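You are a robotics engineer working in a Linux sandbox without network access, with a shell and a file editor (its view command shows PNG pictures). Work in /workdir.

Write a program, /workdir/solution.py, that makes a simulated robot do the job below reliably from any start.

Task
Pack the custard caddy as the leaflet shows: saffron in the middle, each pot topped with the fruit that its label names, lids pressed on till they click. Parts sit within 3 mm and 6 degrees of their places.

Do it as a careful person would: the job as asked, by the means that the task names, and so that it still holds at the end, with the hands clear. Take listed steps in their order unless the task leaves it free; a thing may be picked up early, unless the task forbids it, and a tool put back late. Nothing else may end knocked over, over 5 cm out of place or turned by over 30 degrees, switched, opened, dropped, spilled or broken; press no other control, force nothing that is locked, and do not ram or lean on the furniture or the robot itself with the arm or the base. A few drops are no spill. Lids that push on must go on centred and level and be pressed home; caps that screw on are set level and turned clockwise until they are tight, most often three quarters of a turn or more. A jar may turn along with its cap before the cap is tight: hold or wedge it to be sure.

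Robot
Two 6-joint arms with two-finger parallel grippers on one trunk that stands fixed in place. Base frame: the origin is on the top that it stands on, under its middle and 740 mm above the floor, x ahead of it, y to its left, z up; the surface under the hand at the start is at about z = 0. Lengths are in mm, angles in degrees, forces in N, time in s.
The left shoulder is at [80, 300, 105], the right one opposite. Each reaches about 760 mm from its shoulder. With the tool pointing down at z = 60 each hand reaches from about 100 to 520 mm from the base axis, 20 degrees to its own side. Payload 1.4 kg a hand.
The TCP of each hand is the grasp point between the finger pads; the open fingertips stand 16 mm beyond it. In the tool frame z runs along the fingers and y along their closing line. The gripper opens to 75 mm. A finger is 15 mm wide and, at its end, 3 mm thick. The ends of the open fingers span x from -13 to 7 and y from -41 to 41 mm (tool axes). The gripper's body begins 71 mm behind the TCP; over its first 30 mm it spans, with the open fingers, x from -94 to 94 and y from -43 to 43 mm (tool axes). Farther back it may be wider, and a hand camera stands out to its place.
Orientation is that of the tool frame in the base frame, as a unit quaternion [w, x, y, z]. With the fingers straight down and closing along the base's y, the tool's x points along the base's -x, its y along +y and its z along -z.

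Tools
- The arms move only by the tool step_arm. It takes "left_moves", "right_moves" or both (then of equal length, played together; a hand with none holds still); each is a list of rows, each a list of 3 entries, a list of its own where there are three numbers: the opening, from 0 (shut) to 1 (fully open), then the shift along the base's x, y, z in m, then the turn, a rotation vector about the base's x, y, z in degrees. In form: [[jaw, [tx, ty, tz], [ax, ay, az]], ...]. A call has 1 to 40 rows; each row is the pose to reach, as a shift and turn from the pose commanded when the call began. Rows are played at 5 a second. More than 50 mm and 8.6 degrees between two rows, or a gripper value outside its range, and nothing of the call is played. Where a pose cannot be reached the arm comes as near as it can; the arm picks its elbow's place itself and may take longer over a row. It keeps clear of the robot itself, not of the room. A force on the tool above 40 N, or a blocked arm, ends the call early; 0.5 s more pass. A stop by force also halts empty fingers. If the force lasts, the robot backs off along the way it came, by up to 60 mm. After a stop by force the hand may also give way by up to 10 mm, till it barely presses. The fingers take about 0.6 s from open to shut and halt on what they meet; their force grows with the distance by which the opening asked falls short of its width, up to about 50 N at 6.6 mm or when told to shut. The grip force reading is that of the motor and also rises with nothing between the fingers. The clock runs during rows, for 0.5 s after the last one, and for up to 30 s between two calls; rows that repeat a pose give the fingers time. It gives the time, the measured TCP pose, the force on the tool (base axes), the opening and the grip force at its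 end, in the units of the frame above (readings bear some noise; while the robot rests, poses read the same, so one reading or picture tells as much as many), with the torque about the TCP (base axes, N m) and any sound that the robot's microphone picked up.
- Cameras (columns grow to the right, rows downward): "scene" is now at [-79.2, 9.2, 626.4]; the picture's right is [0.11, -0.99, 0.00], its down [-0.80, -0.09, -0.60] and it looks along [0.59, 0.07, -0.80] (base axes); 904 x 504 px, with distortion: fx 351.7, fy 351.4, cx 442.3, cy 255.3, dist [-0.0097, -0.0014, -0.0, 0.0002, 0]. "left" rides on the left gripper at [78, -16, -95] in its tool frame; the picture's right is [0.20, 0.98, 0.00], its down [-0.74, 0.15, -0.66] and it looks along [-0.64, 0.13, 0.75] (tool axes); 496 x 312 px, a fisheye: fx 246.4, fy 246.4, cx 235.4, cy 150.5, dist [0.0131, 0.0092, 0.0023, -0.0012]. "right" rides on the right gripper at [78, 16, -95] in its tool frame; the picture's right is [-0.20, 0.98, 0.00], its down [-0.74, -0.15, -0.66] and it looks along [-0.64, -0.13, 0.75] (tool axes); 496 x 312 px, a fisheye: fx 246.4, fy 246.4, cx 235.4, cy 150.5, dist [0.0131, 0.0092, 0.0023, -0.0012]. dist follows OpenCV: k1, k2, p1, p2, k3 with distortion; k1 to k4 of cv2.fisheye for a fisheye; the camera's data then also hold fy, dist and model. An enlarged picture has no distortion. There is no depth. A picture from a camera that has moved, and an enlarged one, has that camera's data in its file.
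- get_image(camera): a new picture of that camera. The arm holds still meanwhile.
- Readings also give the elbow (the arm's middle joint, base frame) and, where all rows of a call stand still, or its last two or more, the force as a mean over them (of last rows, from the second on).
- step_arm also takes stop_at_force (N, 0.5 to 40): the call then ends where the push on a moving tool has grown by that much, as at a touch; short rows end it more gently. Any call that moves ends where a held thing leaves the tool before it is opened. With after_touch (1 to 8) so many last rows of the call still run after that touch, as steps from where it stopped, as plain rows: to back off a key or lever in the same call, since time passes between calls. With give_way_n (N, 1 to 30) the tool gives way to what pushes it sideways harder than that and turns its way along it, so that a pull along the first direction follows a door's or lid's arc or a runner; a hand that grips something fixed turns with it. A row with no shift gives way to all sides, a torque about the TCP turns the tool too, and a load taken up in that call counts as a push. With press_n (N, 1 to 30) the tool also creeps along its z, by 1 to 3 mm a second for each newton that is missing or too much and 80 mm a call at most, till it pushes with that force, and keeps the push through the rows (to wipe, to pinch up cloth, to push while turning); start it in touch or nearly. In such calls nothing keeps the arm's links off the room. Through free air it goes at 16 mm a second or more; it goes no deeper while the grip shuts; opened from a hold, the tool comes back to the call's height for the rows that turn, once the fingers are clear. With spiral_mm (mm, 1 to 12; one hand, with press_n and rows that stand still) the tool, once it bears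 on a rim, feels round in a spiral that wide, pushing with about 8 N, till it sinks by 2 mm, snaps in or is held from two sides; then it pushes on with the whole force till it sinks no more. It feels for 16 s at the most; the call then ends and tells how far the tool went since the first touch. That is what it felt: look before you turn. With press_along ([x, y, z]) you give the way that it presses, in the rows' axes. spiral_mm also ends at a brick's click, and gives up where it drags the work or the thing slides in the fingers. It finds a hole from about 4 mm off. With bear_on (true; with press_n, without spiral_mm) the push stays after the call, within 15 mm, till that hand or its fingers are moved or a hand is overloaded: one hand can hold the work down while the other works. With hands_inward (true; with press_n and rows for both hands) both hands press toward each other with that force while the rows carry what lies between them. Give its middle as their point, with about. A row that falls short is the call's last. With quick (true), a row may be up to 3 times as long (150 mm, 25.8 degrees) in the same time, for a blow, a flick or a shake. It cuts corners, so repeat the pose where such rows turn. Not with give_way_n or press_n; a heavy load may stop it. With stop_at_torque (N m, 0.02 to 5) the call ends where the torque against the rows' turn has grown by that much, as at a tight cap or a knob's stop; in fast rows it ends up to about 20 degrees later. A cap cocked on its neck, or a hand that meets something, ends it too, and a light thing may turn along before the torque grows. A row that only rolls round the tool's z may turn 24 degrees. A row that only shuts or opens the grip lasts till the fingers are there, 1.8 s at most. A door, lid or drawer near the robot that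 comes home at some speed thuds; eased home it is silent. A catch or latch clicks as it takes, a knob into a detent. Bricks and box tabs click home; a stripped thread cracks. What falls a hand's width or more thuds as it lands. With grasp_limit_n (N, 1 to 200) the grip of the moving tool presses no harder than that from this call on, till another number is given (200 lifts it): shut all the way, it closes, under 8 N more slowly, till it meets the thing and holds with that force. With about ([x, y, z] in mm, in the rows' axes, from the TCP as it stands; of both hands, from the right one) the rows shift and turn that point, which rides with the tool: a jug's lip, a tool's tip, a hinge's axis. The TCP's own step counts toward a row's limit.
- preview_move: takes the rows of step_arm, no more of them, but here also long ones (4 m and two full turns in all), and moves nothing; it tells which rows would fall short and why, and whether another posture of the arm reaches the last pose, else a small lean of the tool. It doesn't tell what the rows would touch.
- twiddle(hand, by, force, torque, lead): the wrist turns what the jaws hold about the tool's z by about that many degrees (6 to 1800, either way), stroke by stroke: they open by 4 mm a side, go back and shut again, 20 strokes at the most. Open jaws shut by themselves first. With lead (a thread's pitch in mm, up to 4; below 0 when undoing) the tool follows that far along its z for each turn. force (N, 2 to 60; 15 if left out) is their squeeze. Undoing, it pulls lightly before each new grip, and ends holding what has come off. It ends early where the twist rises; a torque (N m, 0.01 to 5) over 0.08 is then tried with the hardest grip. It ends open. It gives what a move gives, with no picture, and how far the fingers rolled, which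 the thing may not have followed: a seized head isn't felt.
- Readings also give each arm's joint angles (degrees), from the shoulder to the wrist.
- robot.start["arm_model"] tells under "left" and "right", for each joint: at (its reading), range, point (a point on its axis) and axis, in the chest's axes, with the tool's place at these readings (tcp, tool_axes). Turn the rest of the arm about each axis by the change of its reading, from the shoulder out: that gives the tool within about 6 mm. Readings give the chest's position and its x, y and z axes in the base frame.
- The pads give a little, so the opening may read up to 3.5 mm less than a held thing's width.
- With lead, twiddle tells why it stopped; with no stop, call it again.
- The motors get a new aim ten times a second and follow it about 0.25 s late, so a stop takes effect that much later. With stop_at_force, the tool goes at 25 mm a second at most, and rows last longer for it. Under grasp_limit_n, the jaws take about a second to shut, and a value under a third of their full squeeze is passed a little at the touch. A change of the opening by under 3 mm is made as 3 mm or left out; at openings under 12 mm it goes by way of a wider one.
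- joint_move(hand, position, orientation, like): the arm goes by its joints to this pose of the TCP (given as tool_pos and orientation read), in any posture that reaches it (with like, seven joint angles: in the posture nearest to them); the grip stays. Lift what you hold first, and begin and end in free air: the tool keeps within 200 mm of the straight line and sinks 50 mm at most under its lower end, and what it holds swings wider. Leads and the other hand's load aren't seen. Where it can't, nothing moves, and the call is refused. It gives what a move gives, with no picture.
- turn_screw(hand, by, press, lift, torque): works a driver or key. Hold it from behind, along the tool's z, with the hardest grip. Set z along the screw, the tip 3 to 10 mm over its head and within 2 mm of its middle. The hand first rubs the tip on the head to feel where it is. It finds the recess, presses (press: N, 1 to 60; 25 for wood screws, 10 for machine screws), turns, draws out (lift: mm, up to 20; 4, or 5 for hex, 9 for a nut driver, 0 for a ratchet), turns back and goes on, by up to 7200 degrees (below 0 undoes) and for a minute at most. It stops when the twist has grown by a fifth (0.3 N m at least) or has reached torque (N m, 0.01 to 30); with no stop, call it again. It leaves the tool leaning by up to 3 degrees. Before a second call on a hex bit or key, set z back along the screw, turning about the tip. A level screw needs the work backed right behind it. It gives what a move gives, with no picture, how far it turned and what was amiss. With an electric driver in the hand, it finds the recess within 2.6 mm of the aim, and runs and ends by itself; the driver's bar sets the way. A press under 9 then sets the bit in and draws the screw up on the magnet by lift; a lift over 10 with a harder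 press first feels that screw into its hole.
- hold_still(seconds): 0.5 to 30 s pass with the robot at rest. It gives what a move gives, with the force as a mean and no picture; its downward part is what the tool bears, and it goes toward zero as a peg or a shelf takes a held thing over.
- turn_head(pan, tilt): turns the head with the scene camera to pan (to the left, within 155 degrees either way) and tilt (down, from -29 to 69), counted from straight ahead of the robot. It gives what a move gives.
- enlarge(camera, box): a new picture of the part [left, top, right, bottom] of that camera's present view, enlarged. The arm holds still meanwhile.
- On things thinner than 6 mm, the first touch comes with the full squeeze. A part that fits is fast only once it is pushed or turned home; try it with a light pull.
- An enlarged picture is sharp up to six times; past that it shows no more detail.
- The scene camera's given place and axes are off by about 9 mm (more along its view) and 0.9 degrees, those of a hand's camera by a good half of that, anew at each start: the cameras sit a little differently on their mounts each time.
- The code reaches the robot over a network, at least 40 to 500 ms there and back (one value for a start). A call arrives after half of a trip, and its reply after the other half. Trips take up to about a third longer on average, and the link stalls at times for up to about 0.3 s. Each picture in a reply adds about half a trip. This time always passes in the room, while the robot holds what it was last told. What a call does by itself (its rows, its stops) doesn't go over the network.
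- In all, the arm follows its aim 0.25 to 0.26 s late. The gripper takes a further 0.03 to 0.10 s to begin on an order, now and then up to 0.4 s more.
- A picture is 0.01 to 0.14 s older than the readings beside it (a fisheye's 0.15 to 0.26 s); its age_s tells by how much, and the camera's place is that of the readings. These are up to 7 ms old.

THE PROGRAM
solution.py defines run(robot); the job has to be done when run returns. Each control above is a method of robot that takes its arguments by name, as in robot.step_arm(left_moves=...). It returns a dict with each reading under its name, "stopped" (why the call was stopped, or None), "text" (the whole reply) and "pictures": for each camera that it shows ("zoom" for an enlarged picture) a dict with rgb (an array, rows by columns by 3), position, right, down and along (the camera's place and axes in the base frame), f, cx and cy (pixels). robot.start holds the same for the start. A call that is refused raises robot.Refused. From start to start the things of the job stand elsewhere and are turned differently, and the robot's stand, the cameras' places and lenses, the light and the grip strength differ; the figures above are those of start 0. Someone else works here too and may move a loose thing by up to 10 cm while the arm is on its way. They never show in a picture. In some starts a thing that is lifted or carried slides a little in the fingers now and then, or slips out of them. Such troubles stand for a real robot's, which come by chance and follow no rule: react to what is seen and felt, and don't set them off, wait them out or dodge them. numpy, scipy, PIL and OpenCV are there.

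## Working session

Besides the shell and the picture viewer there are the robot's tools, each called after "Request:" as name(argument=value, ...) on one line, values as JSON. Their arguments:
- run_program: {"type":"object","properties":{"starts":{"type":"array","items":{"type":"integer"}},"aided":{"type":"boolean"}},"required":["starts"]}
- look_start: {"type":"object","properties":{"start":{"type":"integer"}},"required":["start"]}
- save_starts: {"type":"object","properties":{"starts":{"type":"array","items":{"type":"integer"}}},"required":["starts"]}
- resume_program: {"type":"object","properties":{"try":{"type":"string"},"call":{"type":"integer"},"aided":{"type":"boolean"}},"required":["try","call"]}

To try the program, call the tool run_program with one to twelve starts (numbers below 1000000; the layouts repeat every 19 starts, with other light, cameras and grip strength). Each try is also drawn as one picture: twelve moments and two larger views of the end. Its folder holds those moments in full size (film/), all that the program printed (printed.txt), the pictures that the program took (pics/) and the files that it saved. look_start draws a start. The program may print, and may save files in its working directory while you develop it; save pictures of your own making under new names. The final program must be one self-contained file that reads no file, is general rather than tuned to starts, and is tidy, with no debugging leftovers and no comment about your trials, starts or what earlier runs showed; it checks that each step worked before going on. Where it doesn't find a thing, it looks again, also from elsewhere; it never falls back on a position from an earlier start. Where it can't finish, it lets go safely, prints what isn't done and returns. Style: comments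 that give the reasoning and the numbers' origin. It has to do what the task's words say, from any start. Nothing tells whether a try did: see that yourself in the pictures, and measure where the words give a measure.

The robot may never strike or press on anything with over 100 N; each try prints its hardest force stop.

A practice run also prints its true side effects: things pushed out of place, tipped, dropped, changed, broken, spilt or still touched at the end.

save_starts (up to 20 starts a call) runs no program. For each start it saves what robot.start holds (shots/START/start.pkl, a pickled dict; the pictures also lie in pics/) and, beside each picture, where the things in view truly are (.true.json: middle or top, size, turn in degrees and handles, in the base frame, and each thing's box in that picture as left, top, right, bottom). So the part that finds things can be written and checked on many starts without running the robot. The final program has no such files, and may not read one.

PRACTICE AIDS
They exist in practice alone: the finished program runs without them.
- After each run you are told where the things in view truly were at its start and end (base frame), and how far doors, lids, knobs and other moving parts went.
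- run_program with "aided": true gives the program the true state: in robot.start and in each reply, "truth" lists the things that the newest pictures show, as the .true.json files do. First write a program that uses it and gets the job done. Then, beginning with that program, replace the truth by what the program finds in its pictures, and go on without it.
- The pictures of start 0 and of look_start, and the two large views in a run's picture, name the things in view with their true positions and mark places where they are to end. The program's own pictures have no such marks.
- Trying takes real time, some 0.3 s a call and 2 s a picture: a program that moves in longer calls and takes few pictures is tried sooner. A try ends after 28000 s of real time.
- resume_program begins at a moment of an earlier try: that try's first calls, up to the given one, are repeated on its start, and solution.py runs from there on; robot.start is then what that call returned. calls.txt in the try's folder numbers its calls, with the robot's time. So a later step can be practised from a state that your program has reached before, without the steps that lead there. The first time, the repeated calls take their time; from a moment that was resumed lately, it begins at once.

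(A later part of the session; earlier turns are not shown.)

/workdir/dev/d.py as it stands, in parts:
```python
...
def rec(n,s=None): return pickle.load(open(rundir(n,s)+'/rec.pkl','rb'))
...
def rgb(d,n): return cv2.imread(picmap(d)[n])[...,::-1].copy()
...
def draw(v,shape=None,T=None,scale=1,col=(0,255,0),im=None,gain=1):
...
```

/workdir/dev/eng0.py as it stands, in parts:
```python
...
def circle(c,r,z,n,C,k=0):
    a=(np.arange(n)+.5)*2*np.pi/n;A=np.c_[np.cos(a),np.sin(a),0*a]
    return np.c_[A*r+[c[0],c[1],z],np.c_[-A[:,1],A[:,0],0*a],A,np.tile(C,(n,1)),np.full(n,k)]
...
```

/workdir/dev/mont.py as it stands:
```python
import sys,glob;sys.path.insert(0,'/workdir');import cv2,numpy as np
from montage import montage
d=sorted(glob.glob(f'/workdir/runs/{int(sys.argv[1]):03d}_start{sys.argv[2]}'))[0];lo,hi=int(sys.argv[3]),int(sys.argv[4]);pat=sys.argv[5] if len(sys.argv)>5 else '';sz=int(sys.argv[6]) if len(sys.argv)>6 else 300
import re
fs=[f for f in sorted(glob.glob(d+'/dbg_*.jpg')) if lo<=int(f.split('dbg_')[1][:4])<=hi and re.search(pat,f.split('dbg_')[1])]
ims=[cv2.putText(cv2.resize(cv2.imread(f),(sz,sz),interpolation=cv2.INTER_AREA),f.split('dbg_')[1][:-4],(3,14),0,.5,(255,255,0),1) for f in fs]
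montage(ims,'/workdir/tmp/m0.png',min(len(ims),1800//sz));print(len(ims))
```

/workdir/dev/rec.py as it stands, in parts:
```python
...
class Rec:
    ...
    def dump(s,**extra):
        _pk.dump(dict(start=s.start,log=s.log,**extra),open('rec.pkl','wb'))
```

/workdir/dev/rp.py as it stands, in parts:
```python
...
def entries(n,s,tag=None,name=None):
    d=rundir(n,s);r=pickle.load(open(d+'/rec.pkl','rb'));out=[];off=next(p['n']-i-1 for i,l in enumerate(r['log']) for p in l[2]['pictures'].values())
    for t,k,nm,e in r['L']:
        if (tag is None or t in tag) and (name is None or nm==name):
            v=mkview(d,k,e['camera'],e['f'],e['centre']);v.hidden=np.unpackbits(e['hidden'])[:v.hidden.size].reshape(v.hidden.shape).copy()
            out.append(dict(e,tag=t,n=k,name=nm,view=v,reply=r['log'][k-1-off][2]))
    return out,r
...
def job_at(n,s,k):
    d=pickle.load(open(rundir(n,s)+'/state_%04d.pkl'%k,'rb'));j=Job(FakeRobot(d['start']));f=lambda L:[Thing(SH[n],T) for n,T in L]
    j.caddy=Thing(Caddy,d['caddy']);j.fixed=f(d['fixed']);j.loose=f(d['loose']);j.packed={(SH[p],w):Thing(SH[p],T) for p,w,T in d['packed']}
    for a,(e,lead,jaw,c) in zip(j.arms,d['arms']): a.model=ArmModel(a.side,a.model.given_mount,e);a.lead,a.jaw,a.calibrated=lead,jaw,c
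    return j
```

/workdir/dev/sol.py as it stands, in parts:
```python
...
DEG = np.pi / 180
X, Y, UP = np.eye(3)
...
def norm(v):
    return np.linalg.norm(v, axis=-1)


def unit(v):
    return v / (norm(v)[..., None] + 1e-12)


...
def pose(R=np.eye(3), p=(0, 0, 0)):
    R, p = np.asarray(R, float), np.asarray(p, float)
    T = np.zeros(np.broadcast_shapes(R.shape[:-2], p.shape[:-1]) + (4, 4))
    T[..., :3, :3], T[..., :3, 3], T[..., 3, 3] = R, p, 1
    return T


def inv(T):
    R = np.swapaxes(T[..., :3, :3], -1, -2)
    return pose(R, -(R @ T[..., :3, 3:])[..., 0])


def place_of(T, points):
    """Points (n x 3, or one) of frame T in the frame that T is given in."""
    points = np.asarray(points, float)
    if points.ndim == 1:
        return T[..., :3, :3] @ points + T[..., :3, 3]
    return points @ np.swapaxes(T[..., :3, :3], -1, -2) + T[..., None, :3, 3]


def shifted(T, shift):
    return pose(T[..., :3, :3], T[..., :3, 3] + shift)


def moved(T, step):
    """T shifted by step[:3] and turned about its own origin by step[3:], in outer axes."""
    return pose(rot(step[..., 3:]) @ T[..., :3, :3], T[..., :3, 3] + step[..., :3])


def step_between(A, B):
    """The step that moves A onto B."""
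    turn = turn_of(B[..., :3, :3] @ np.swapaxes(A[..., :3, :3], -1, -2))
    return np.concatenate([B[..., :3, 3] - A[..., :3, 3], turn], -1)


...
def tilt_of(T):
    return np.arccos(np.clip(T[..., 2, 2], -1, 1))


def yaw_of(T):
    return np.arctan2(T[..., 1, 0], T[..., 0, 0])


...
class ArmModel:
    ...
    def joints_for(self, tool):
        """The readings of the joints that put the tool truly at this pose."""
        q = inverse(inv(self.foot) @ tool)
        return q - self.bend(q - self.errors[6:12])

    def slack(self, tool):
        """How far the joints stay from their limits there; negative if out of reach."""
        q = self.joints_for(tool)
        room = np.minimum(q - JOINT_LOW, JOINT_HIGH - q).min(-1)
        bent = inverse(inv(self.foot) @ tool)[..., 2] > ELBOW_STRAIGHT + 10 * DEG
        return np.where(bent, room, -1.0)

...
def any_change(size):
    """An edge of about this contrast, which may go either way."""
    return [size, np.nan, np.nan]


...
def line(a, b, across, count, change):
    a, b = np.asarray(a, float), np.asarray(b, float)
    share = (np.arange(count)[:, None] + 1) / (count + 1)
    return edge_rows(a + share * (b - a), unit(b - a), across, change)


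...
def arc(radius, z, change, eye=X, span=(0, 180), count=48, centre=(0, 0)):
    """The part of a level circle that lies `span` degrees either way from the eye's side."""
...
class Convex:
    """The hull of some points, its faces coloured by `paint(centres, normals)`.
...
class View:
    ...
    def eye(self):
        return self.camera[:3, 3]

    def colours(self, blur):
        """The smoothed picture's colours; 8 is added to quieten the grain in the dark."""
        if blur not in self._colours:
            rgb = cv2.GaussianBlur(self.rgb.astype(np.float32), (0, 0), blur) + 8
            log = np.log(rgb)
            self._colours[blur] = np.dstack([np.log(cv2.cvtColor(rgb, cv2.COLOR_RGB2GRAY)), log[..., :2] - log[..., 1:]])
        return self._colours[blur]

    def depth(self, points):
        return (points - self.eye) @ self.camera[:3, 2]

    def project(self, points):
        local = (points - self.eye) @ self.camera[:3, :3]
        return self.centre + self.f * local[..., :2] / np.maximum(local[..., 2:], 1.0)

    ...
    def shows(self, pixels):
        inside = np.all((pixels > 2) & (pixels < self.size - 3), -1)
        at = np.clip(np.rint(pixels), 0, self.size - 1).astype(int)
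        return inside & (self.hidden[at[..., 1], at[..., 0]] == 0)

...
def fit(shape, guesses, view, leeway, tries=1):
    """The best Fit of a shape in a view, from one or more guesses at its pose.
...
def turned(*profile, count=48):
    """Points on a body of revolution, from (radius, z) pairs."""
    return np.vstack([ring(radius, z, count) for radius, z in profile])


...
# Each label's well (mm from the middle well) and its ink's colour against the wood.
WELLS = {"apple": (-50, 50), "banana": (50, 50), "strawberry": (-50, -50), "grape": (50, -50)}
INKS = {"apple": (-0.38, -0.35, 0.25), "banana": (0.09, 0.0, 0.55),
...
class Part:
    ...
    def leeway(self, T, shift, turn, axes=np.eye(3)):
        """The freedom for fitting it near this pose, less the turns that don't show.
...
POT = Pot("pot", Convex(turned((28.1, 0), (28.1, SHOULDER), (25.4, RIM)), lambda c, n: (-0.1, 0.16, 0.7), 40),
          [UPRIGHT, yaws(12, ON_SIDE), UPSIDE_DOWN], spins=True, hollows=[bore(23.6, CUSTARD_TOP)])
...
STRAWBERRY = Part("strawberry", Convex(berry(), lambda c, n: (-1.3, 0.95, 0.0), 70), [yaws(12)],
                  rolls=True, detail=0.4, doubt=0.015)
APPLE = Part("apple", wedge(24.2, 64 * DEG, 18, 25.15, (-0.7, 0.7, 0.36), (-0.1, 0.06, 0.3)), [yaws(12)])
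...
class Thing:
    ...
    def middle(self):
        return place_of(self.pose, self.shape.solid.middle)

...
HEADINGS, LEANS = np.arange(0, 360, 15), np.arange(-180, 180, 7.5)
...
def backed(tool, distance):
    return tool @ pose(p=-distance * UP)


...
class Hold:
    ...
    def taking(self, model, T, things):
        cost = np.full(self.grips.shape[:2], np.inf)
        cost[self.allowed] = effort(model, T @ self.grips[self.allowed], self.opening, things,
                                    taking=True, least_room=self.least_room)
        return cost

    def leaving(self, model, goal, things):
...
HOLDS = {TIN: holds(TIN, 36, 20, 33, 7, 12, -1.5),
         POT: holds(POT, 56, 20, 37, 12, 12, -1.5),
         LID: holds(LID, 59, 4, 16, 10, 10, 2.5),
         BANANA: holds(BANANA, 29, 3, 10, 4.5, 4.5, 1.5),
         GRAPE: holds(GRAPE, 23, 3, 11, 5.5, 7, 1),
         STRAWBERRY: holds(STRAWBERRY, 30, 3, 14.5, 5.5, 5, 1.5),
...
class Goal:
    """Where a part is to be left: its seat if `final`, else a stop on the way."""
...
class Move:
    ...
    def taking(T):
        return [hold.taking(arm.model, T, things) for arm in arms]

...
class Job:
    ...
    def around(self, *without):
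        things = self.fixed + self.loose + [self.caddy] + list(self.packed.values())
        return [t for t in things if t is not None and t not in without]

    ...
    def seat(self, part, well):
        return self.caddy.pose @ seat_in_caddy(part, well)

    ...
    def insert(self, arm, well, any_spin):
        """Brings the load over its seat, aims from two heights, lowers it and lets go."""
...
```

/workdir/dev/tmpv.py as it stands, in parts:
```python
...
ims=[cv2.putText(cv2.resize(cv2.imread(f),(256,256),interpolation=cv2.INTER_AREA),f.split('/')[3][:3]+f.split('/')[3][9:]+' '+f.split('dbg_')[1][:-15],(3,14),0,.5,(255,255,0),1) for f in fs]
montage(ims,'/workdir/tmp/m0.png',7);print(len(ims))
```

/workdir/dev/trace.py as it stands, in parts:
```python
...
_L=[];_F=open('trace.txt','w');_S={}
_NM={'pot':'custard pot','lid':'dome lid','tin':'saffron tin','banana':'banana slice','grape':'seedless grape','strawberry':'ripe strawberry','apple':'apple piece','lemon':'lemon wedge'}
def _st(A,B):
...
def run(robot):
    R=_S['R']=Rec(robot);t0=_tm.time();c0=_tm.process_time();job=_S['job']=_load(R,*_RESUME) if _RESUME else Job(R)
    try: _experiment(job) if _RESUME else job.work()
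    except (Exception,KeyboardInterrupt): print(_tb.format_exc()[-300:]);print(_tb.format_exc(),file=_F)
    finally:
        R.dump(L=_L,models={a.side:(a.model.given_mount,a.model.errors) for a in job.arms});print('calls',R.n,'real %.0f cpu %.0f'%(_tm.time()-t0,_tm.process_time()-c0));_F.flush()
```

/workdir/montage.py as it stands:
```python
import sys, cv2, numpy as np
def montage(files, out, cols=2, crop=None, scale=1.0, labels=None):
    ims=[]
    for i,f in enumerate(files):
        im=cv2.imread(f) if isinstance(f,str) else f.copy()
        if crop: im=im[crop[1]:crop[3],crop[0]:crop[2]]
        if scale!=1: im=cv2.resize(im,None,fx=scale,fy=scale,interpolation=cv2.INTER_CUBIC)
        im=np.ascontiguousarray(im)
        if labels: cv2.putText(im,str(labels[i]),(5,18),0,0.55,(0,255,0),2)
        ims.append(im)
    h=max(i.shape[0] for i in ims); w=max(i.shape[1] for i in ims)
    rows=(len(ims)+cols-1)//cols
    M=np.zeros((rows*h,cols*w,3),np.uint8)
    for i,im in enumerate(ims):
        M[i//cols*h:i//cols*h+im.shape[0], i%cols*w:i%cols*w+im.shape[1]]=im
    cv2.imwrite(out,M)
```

```bash
cd /workdir && ls runs/027_start4/state* runs/027_start6/state* | tr '\n' ' ' | sed 's/runs.027_//g'; cat > tmp/a1.py <<'E'
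import sys;sys.path.insert(0,'dev')
from rp import *
for s,k in ((4,346),(6,295)):
    j=job_at(27,s,k);a=[t for t in j.loose if t.shape is APPLE][0]
    r=rec(27,s);print([ (x['centre'],x['yaw'],x['tilt']) for x in r['start']['truth'] if 'apple' in x['name']])
    print(s,a.middle,yaw_of(a.pose)/DEG,tilt_of(a.pose)/DEG,[(b.middle.round(),(yaw_of(b.pose)/DEG).round()) for b in j.boards],[(t.shape.name,t.middle.round()) for t in j.loose if norm(t.middle-a.middle)<130],[ (t.middle.round(),yaw_of(t.pose)/DEG) for t in j.fixed if t.shape is Leaflet])
    for h in HOLDS[APPLE]:
        print([ (h.taking(arm.model,a.pose,j.around(a)).min().round(1)) for arm in j.arms],[ (h.taking(arm.model,a.pose,[]).min().round(1)) for arm in j.arms],[h.leaving(arm.model,Goal(j.seat(APPLE,'apple'),True,True),j.around(a)).min().round(1) for arm in j.arms])
E
python3 tmp/a1.py
```

```text
start4/state_0060.pkl start4/state_0087.pkl start4/state_0111.pkl start4/state_0133.pkl start4/state_0159.pkl start4/state_0183.pkl start4/state_0210.pkl start4/state_0240.pkl start4/state_0266.pkl start4/state_0311.pkl start4/state_0335.pkl start4/state_0346.pkl start4/state_0355.pkl start4/state_0364.pkl start4/state_0373.pkl start4/state_0382.pkl start6/state_0054.pkl start6/state_0084.pkl start6/state_0113.pkl start6/state_0136.pkl start6/state_0161.pkl start6/state_0184.pkl start6/state_0199.pkl start6/state_0231.pkl start6/state_0259.pkl start6/state_0284.pkl start6/state_0295.pkl start6/state_0304.pkl start6/state_0313.pkl start6/state_0322.pkl start6/state_0331.pkl [([445.0, -478.0, 11.0], -21.0, 0)]
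4 [ 441.642 -454.473   11.306] -19.15852354962452 1.1488550036710132 [(array([348., 246.,   5.]), np.float64(92.0)), (array([ 365., -294.,    5.]), np.float64(92.0))] [('apple', array([ 442., -454.,   11.])), ('lid', array([ 324., -458.,   21.]))] [(array([570., -41., 142.]), np.float64(1.3999999999999844))]
[np.float64(inf), np.float64(inf)] [np.float64(inf), np.float64(inf)] [np.float64(5.3), np.float64(4.6)]
[np.float64(inf), np.float64(inf)] [np.float64(inf), np.float64(inf)] [np.float64(5.3), np.float64(4.6)]
[np.float64(inf), np.float64(inf)] [np.float64(inf), np.float64(inf)] [np.float64(3.0), np.float64(2.7)]
[np.float64(inf), np.float64(inf)] [np.float64(inf), np.float64(inf)] [np.float64(1.9), np.float64(1.9)]
[np.float64(inf), np.float64(inf)] [np.float64(inf), np.float64(inf)] [np.float64(3.0), np.float64(2.7)]
[([498.0, -217.0, 18.0], 18.0, 22)]
6 [ 510.086 -214.881   17.418] 16.94442735537421 21.339998065688413 [(array([370., 376.,   5.]), np.float64(92.0)), (array([ 376., -174.,    5.]), np.float64(91.0))] [('apple', array([ 510., -215.,   17.])), ('lid', array([ 504., -307.,   26.])), ('lid', array([ 429., -169.,   31.]))] [(array([583., 163., 142.]), np.float64(-0.7000000000000135))]
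[np.float64(inf), np.float64(inf)] [np.float64(inf), np.float64(inf)] [np.float64(4.3), np.float64(inf)]
[np.float64(inf), np.float64(inf)] [np.float64(inf), np.float64(inf)] [np.float64(4.3), np.float64(inf)]
[np.float64(inf), np.float64(inf)] [np.float64(inf), np.float64(inf)] [np.float64(2.4), np.float64(5.4)]
[np.float64(inf), np.float64(inf)] [np.float64(inf), np.float64(inf)] [np.float64(1.5), np.float64(4.0)]
[np.float64(inf), np.float64(inf)] [np.float64(inf), np.float64(inf)] [np.float64(2.4), np.float64(5.4)]
```

```bash
cd /workdir && cat > tmp/a2.py <<'E'
import sys;sys.path.insert(0,'dev')
from rp import *
np.set_printoptions(precision=0,suppress=True,linewidth=200)
for s,k in ((4,346),(6,295)):
    j=job_at(27,s,k);a=[t for t in j.loose if t.shape is APPLE][0];m=j.arms[1].model;h=HOLDS[APPLE][0]
    print(s,'foot',m.foot[:3,3],m.errors[6:12]/DEG)
    for hd in (90,270):
        for lean in (-30,-15,0,15,30):
            T=a.pose@h.grips[list(HEADINGS).index(hd),list(LEANS).index(lean)]
            way=np.array([T,shifted(T,40*UP),backed(T,48),backed(T,95)])
            print(hd,lean,m.slack(way)/DEG,m.joints_for(T)/DEG,m.joints_for(way[3])/DEG)
E
python3 tmp/a2.py
```

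```text
4 foot [  63. -287.   -4.] [ 1. -0. -0.  2.  1.  2.]
90 -30 [20. 12.  9. -4.] [ -8.  43. -10.  64. -29. -77.] [ -2.  44. -32.  88. -28. -71.]
90 -15 [21. 13. 11. -1.] [-13.  38.  -9.  63. -15. -84.] [-10.  38. -30.  85. -15. -81.]
90 0 [21. 12. 10. -1.] [-19.  35. -10.  63.  -0. -90.] [-19.  36. -31.  85.  -0. -90.]
90 15 [15.  9.  7. -5.] [-26.  36. -12.  66.  15. -97.] [ -29.   38.  -36.   89.   14. -101.]
90 30 [  7.   3.  -0. -14.] [ -32.   40.  -16.   72.   29. -105.] [ -38.   46.  -45.   98.   28. -112.]
270 -30 [ 10.   3.  -2. -18.] [-42.  49. -21.  74.  27.  64.] [-47.  57. -55. 102.  26.  58.]
270 -15 [16.  8.  5. -8.] [-37.  42. -16.  68.  14.  71.] [-40.  45. -42.  92.  13.  68.]
270 0 [20. 11.  9. -2.] [-31.  37. -12.  64.  -0.  78.] [-31.  38. -35.  86.  -0.  78.]
270 15 [21. 12. 10. -1.] [-25.  35. -10.  63. -15.  84.] [-21.  36. -32.  85. -15.  87.]
270 30 [19. 11.  8. -4.] [-18.  36. -10.  65. -30.  91.] [-12.  38. -32.  88. -30.  98.]
6 foot [  71. -302.   -1.] [ 1. -1.  0. -1. -0. -5.]
90 -30 [-57. -57. -57. -57.] [ 24.  78. -77. 114. -22. -77.] [ 28.  71. -77. 122. -20. -73.]
90 -15 [-57. -57. -57. -57.] [ 19.  75. -77. 114.  -9. -82.] [ 21.  68. -77. 122.  -8. -80.]
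90 0 [-57. -57. -57. -57.] [ 14.  74. -77. 115.   5. -87.] [ 13.  67. -77. 122.   4. -87.]
90 15 [-57. -57. -57. -57.] [  9.  74. -77. 117.  17. -92.] [  6.  68. -77. 124.  16. -95.]
90 30 [-57. -57. -57. -57.] [  3.  76. -77. 120.  30. -98.] [  -1.   70.  -77.  128.   28. -103.]
270 -30 [-57. -57. -57. -57.] [ -5.  81. -77. 119.  26.  74.] [ -9.  75. -77. 126.  24.  70.]
270 -15 [-57. -57. -57. -57.] [ -1.  77. -77. 116.  14.  79.] [ -3.  71. -77. 123.  13.  77.]
270 0 [-57. -57. -57. -57.] [  4.  75. -77. 114.   1.  84.] [  4.  68. -77. 122.   1.  84.]
270 15 [-57. -57. -57. -57.] [ 10.  74. -77. 114. -12.  89.] [ 12.  67. -77. 121. -11.  91.]
270 30 [-57. -57. -57. -57.] [ 15.  74. -77. 114. -25.  94.] [ 19.  68. -77. 123. -24.  99.]
```

```bash
cd /workdir && cat > tmp/p1.py <<'E'
import sys;sys.path.insert(0,'dev')
from rp import *
ims=[]
for s,tags in ((1,None),(3,None),(4,None),(8,None)):
    E,r=entries(27,s,None,'pot')
    pick=[[e for e in E if e['tag']=='inspect'][1],[e for e in E if e['tag']=='in hand'][0],[e for e in E if e['tag']=='in hand'][2],[e for e in E if e['tag']=='placed'][1]]
    for e in pick:
        v=e['view'];im=draw(v,scale=0.9,gain=min(2.5,130/v.rgb.mean()));cv2.putText(im,'%d %d %s %.2f'%(s,e['n'],e['tag'],e['score']),(3,14),0,.5,(255,0,0),1);ims.append(im)
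montage(ims[:12],'tmp/m0.png',4)
E
python3 tmp/p1.py
```

```text
(no output)
```

View /workdir/tmp/m0.png

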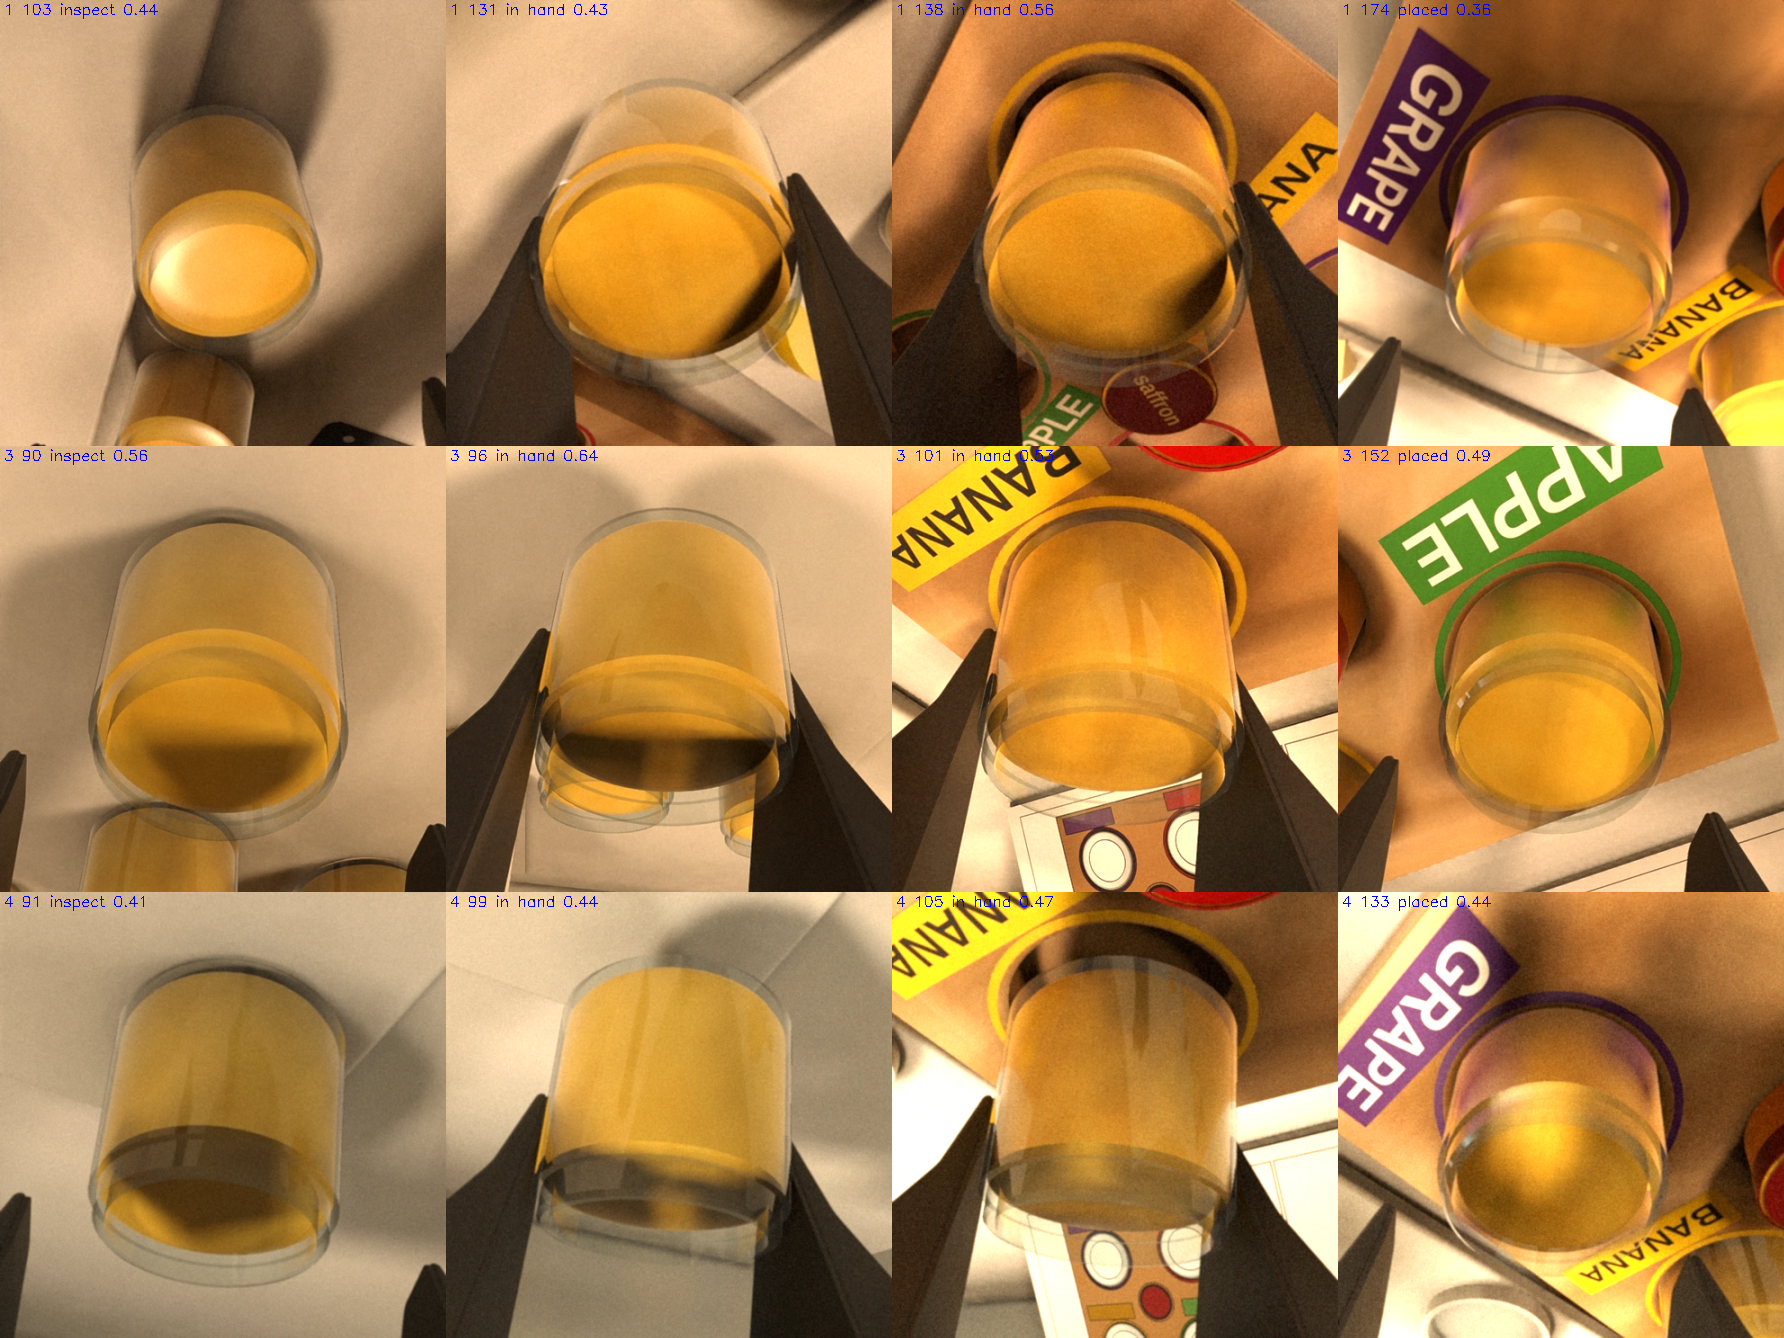

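```bash
cd /workdir && cat > tmp/p2.py <<'E'
import sys;sys.path.insert(0,'dev')
from rp import *
rs=np.arange(21,31,.2);zs=np.r_[np.arange(-3,8,.25),np.arange(39,57,.25)]
bins=[(0,35),(35,70),(70,110),(110,145),(145,180)]
M=np.zeros((2,len(bins),len(zs),len(rs)));N=np.zeros((len(bins),len(zs),len(rs)));n=0
for s in (1,2,3,4,6,8):
    E,r=entries(27,s,('inspect','in hand'),'pot')
    for e in E:
        if e['score']<0.45: continue
        v=e['view'];T=e['pose'];eye=place_of(inv(T),v.eye);n+=1
        ppm=v.f/v.depth(T[:3,3]);col=v.colours(0.25*ppm)
        for b,(a0,a1) in enumerate(bins):
            ang=np.linspace(a0,a1,8)[1:-1];ang=np.r_[ang,-ang]*DEG+np.arctan2(eye[1],eye[0])
            Z,R,A=np.meshgrid(zs,rs,ang,indexing='ij')
            def px(A): return v.project(place_of(T,np.stack([R*np.cos(A),R*np.sin(A),Z],-1).reshape(-1,3))).reshape(R.shape+(2,))
            P=px(A);t=unit(px(A+.01)-P);nn=t[...,::-1]*[1,-1];ok=v.shows(P)
            def at(Q): return cv2.remap(col,Q.reshape(len(zs),-1,2).astype(np.float32),None,cv2.INTER_LINEAR).reshape(R.shape+(3,))
            h=.3*ppm;d=sum(at(P+h*nn+k*h*t)-at(P-h*nn+k*h*t) for k in(-2,0,2))/3
            M[0,b]+=(np.tanh((d[...,0]/.06)**2)*ok).sum(-1);M[1,b]+=(np.tanh((norm(d[...,1:])/.1)**2)*ok).sum(-1);N[b]+=ok.sum(-1)
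print(n);M/=N;pickle.dump((rs,zs,M),open('tmp/potmap.pkl','wb'))
ims=[]
for c in(0,1):
  for b in range(5):
    im=cv2.applyColorMap(cv2.resize((M[c,b][::-1]*255).astype(np.uint8),None,fx=5.2,fy=5.2,interpolation=cv2.INTER_NEAREST),cv2.COLORMAP_TURBO)
    for z in(0,4,42,45,53): y=int((len(zs)-1-np.argmin(abs(zs-z))+.5)*5.2);cv2.putText(im,'-%d'%z,(0,y+4),0,.4,(255,255,255),1)
    for r_ in(24,26,28): cv2.putText(im,'|%d'%r_,(int((r_-21)/.2*5.2),12),0,.4,(255,255,255),1)
    ims.append(im)
montage(ims,'tmp/m0.png',5)
E
python3 tmp/p2.py
```

```text
128
```

View /workdir/tmp/m0.png

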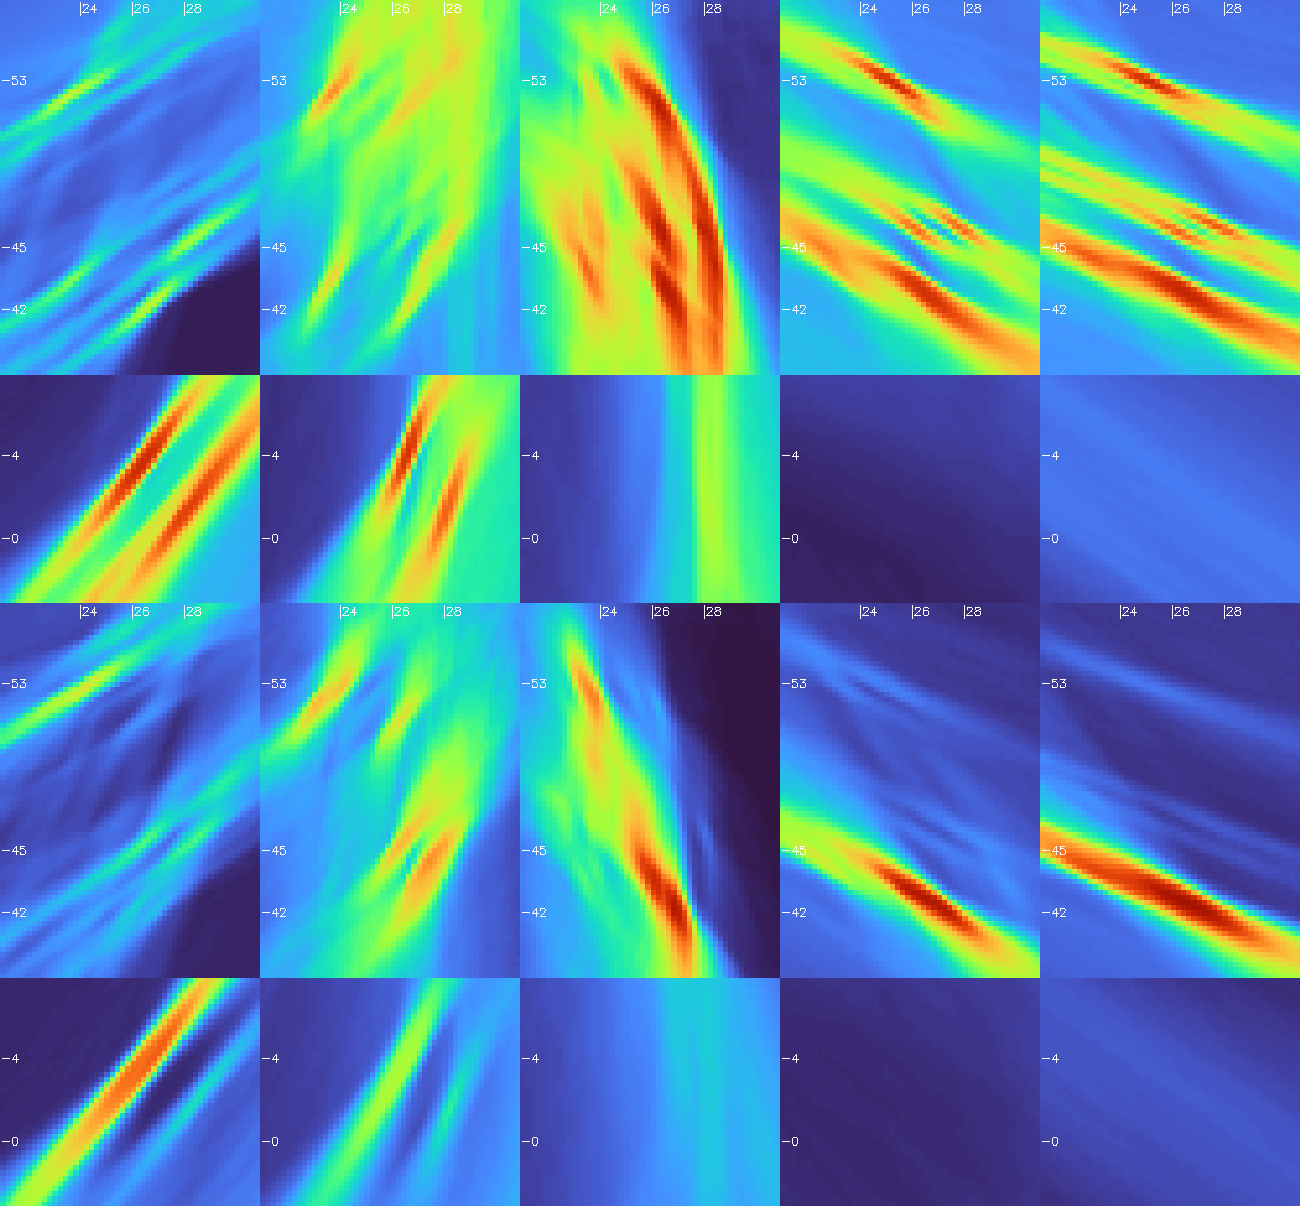

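```bash
cd /workdir && cat > tmp/p3.py <<'E'
import sys;sys.path.insert(0,'dev')
from rp import *
CU=Convex(turned((26.55, 3.9), (26.55, 42.6)), lambda c, n: (-0.1, 0.1, 0.55), 48)
def mk(c,glass=True):
    class P:
        detail,doubt=0.25,0.008
        def edges(s,eye):
            f=any_change(c);side=np.arccos(28.1/max(norm(eye[:2]),28.2));az=np.arctan2(eye[1],eye[0])
            rows=[CU.edges(eye),arc(28,1,f,eye,(0,70),40),arc(26.7,42.3,f,eye,(0,70),30),arc(23.7,52.9,f,eye,(0,70),30),arc(25.3,53,f,eye,(80,180),40),arc(28.1,45.2,f,eye,(0,100),30)]
            if glass:
              for a in (az-side,az+side):
                o=np.array([np.cos(a),np.sin(a),0]);rows.append(line(28.1*o,28.1*o+45*UP,o,7,f))
            return np.vstack(rows)
    return P()
class Sunk:
    def __init__(s,p): s.p=p;s.detail=p.detail;s.doubt=p.doubt
    def edges(s,eye):
        r=s.p.edges(eye);return r[r[:,2]>17.5]
V=[]
for s in (1,2,3,4,6,8):
    E,r=entries(27,s,('inspect','in hand','placed'),'pot')
    for e in E[::2]+[e for e in E[1::2] if e['tag']=='placed']:
        tr=[x for x in e['reply'].get('truth',[]) if x['name']=='custard pot']
        if not tr or (s==1 and e['n']>180): continue
        x=min(tr,key=lambda x:norm(np.array(x['centre'])-place_of(e['pose'],26*UP)))
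        if norm(np.array(x['centre'])-place_of(e['pose'],26*UP))>30: continue
        e['view'].plain=False;V.append((e,x['tilt'],s))
print(len(V))
for nm,sh in (('old',POT),('.15',mk(.15)),('.10',mk(.10)),('.15 ng',mk(.15,False))):
    rng=np.random.default_rng(1);out={}
    for e,tilt,s in V:
        S=Sunk(sh) if e['tag']=='placed' and nm!='old' else sh
        g=moved(e['pose'],POT.leeway(e['pose'],1.5,4)@rng.standard_normal(5));f=fit(S,g,e['view'],POT.leeway(g,2.5,6),tries=3)
        a=rng.uniform(0,6.3);g=shifted(e['pose'],22*np.array([np.cos(a),np.sin(a),0]));b=fit(S,g,e['view'],POT.leeway(g,1.5,3),tries=2)
        out.setdefault(e['tag'],[]).append((f.score,b.score,abs(tilt_of(f.pose)/DEG-tilt),norm(step_between(f.pose@pose(p=26*UP),e['pose']@pose(p=26*UP))[:3])))
    for t,o in out.items():
        o=np.array(o);print(nm,t,len(o),'true',np.percentile(o[:,0],[0,10,50]).round(2),'false',np.percentile(o[:,1],[50,90,100]).round(2),'tilt err',np.percentile(o[:,2],[50,90,100]).round(1),'moved',np.percentile(o[:,3],[50,90,100]).round(1))
E
time python3 tmp/p3.py
```

```text
91
old inspect 35 true [0.41 0.48 0.53] false [0.07 0.18 0.23] tilt err [ 0.6  1.9 14.7] moved [0.3 0.8 2.2]
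old in hand 34 true [0.42 0.46 0.53] false [0.17 0.27 0.3 ] tilt err [0.8 1.8 6.6] moved [0.4 4.1 6.7]
old placed 22 true [0.35 0.41 0.51] false [0.16 0.2  0.3 ] tilt err [1.1 2.6 3.2] moved [0.7 1.6 2.3]
.15 inspect 35 true [0.59 0.61 0.65] false [0.08 0.18 0.22] tilt err [0.4 0.7 0.8] moved [0.3 1.  2.8]
.15 in hand 34 true [0.56 0.61 0.65] false [0.19 0.27 0.34] tilt err [0.3 0.8 1. ] moved [0.4 0.8 1.2]
.15 placed 22 true [0.54 0.58 0.68] false [0.19 0.31 0.36] tilt err [0.2 0.4 0.6] moved [0.4 0.9 1.6]
.10 inspect 35 true [0.63 0.64 0.68] false [0.13 0.21 0.28] tilt err [0.4 0.7 0.8] moved [0.3 1.  2.9]
.10 in hand 34 true [0.6  0.65 0.68] false [0.23 0.3  0.36] tilt err [0.4 0.8 1. ] moved [0.4 0.7 1.4]
.10 placed 22 true [0.59 0.63 0.71] false [0.24 0.39 0.43] tilt err [0.2 0.4 0.5] moved [0.4 1.  1.6]
.15 ng inspect 35 true [0.58 0.6  0.64] false [0.09 0.2  0.28] tilt err [0.4 0.6 0.7] moved [0.4 1.1 2.9]
.15 ng in hand 34 true [0.48 0.58 0.64] false [0.19 0.27 0.34] tilt err [0.3 0.9 2.1] moved [0.4 0.9 2.5]
.15 ng placed 22 true [0.4  0.57 0.66] false [0.22 0.36 0.4 ] tilt err [ 0.3  0.6 12.2] moved [0.6 1.2 4.2]
real	0m51.153s
user	0m50.695s
sys	0m0.476s
```

```bash
cd /workdir && sed -e "s/rs=np.arange(21,31,.2);zs=.*/rs=np.arange(13,21,.16);zs=np.r_[np.arange(-2,4,.25),np.arange(25,42,.2)]/; s/,'pot')/,'tin')/; s/e\['score'\]<0.45/e['score']<0.42/; s/(0,4,42,45,53)/(0,28,30,36,38,39)/; s/(24,26,28)/(15,16,17,18,19)/; s/(r_-21)\/.2/(r_-13)\/.16/; s/potmap/tinmap/; s/for s in (1,2,3,4,6,8):/for n_,s in [(27,s) for s in (1,2,3,4,6,8)]+[(25,0),(25,3),(25,8),(25,13)]:/; s/entries(27,s/entries(n_,s/" tmp/p2.py > tmp/p2t.py && python3 tmp/p2t.py && python3 dev/mont.py 27 4 60 90 tin 300 && python3 - <<'E'
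import cv2,numpy as np
b=cv2.imread('/workdir/tmp/m0.png')[:300]
import subprocess;subprocess.run('cd /workdir && python3 tmp/p2t.py',shell=True)
a=cv2.imread('/workdir/tmp/m0.png')[:600];b=cv2.resize(b,(a.shape[1],int(300*a.shape[1]/b.shape[1])));cv2.imwrite('/workdir/tmp/m0.png',np.vstack([a,b]))
E
```

```text
61
7
61
```

View /workdir/tmp/m0.png

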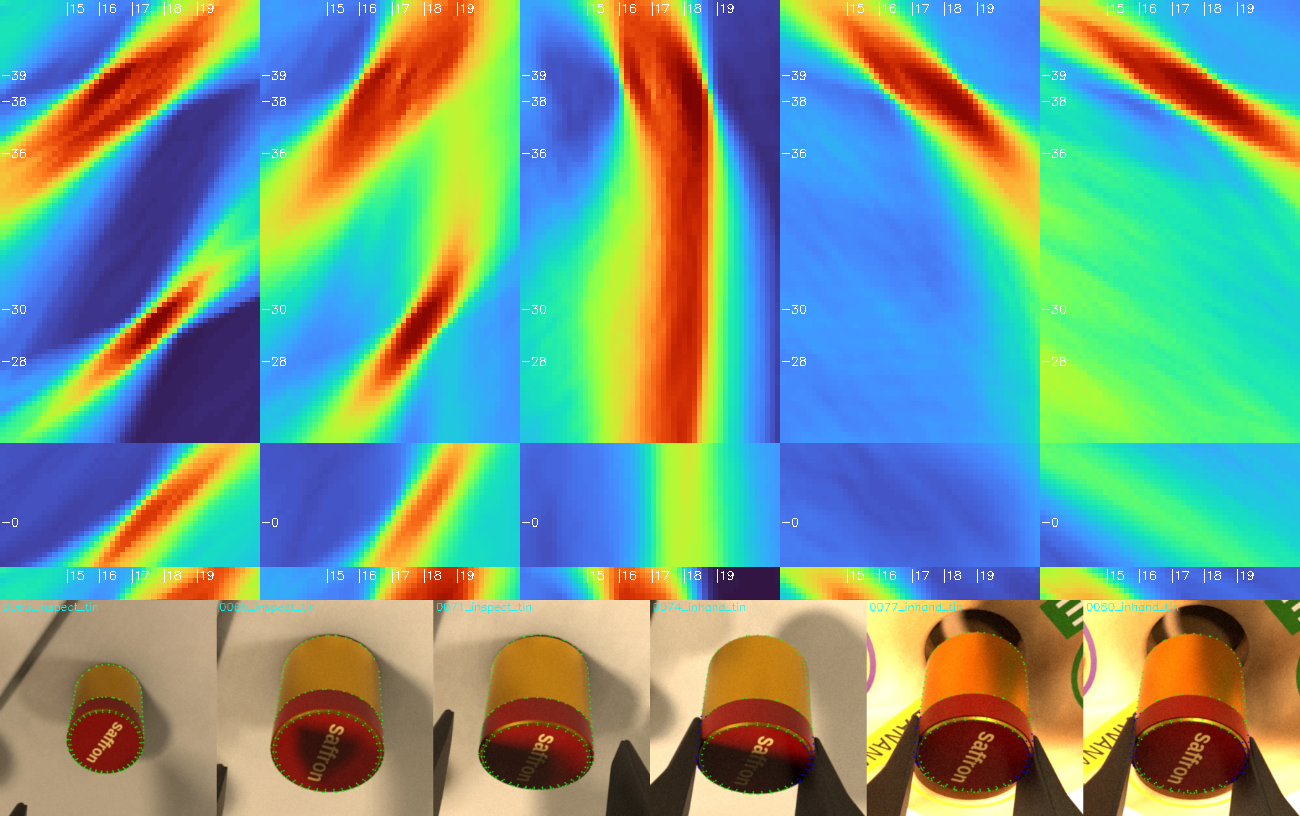

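```bash
cd /workdir && cat > tmp/s1.py <<'E'
import sys;sys.path.insert(0,'dev')
from rp import *
print(STRAWBERRY.solid.middle,STRAWBERRY.solid.half)
ims=[]
for n,s in ((25,0),(25,13),(27,2),(27,3),(27,4),(27,6)):
    E,r=entries(n,s,None,'strawberry')
    for e in [E[0],E[1],[e for e in E if e['tag']=='placed'][0]]:
        x=[x for x in e['reply']['truth'] if 'strawberry' in x['name']][0]
        v=e['view'];c=v.project(place_of(e['pose'],14*UP));h=22*v.f/v.depth(e['pose'][:3,3]+14*UP)
        im=cv2.getRectSubPix(v.rgb[...,::-1].copy(),(int(2*h),)*2,tuple(c));im=cv2.resize(im,(290,290),interpolation=cv2.INTER_CUBIC)
        im=(255*np.clip(im/np.percentile(im,98),0,1)**.6).astype(np.uint8)
        for yaw,col in ((x['yaw']*DEG,(0,255,0)),(yaw_of(e['pose']),(255,0,0))):
            p=(v.project(e['pose'][:3,3]+14*UP+19*np.array([np.cos(yaw),np.sin(yaw),0]))-c)*145/h+145;cv2.circle(im,p.astype(int).tolist(),4,col,-1)
        az=(np.arctan2(*(v.eye-e['pose'][:3,3])[1::-1])/DEG-x['yaw']+180)%360-180
        cv2.putText(im,'%d %d eye az %.0f'%(s,e['n'],az),(3,14),0,.5,(255,0,0),1);ims.append(im)
montage(ims,'tmp/m0.png',6)
E
python3 tmp/s1.py; ls runs/012_start95/pics
```

```text
[ 0.388 -0.005 14.326] [15.592 15.455 14.326]
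000_left.json
000_left.png
000_right.json
000_right.png
000_scene.json
000_scene.png
005_scene.json
005_scene.png
006_zoom.json
006_zoom.png
007_zoom.json
007_zoom.png
008_zoom.json
008_zoom.png
009_zoom.json
009_zoom.png
010_zoom.json
010_zoom.png
011_zoom.json
011_zoom.png
012_zoom.json
012_zoom.png
013_zoom.json
013_zoom.png
014_zoom.json
014_zoom.png
015_zoom.json
015_zoom.png
016_zoom.json
016_zoom.png
018_zoom.json
018_zoom.png
```

```bash
cd /workdir && python3 - <<'E'
import cv2,numpy as np
a=cv2.imread('tmp/m0.png');b=cv2.imread('runs/012_start95/pics/018_zoom.png');c=cv2.imread('runs/012_start95/pics/015_zoom.png')
b=np.hstack([cv2.resize(b,(870,487)),cv2.resize(c,(870,487))]);cv2.imwrite('tmp/m1.png',np.vstack([a,b[:,:a.shape[1]]]))
E
```

```text
(no output)
```

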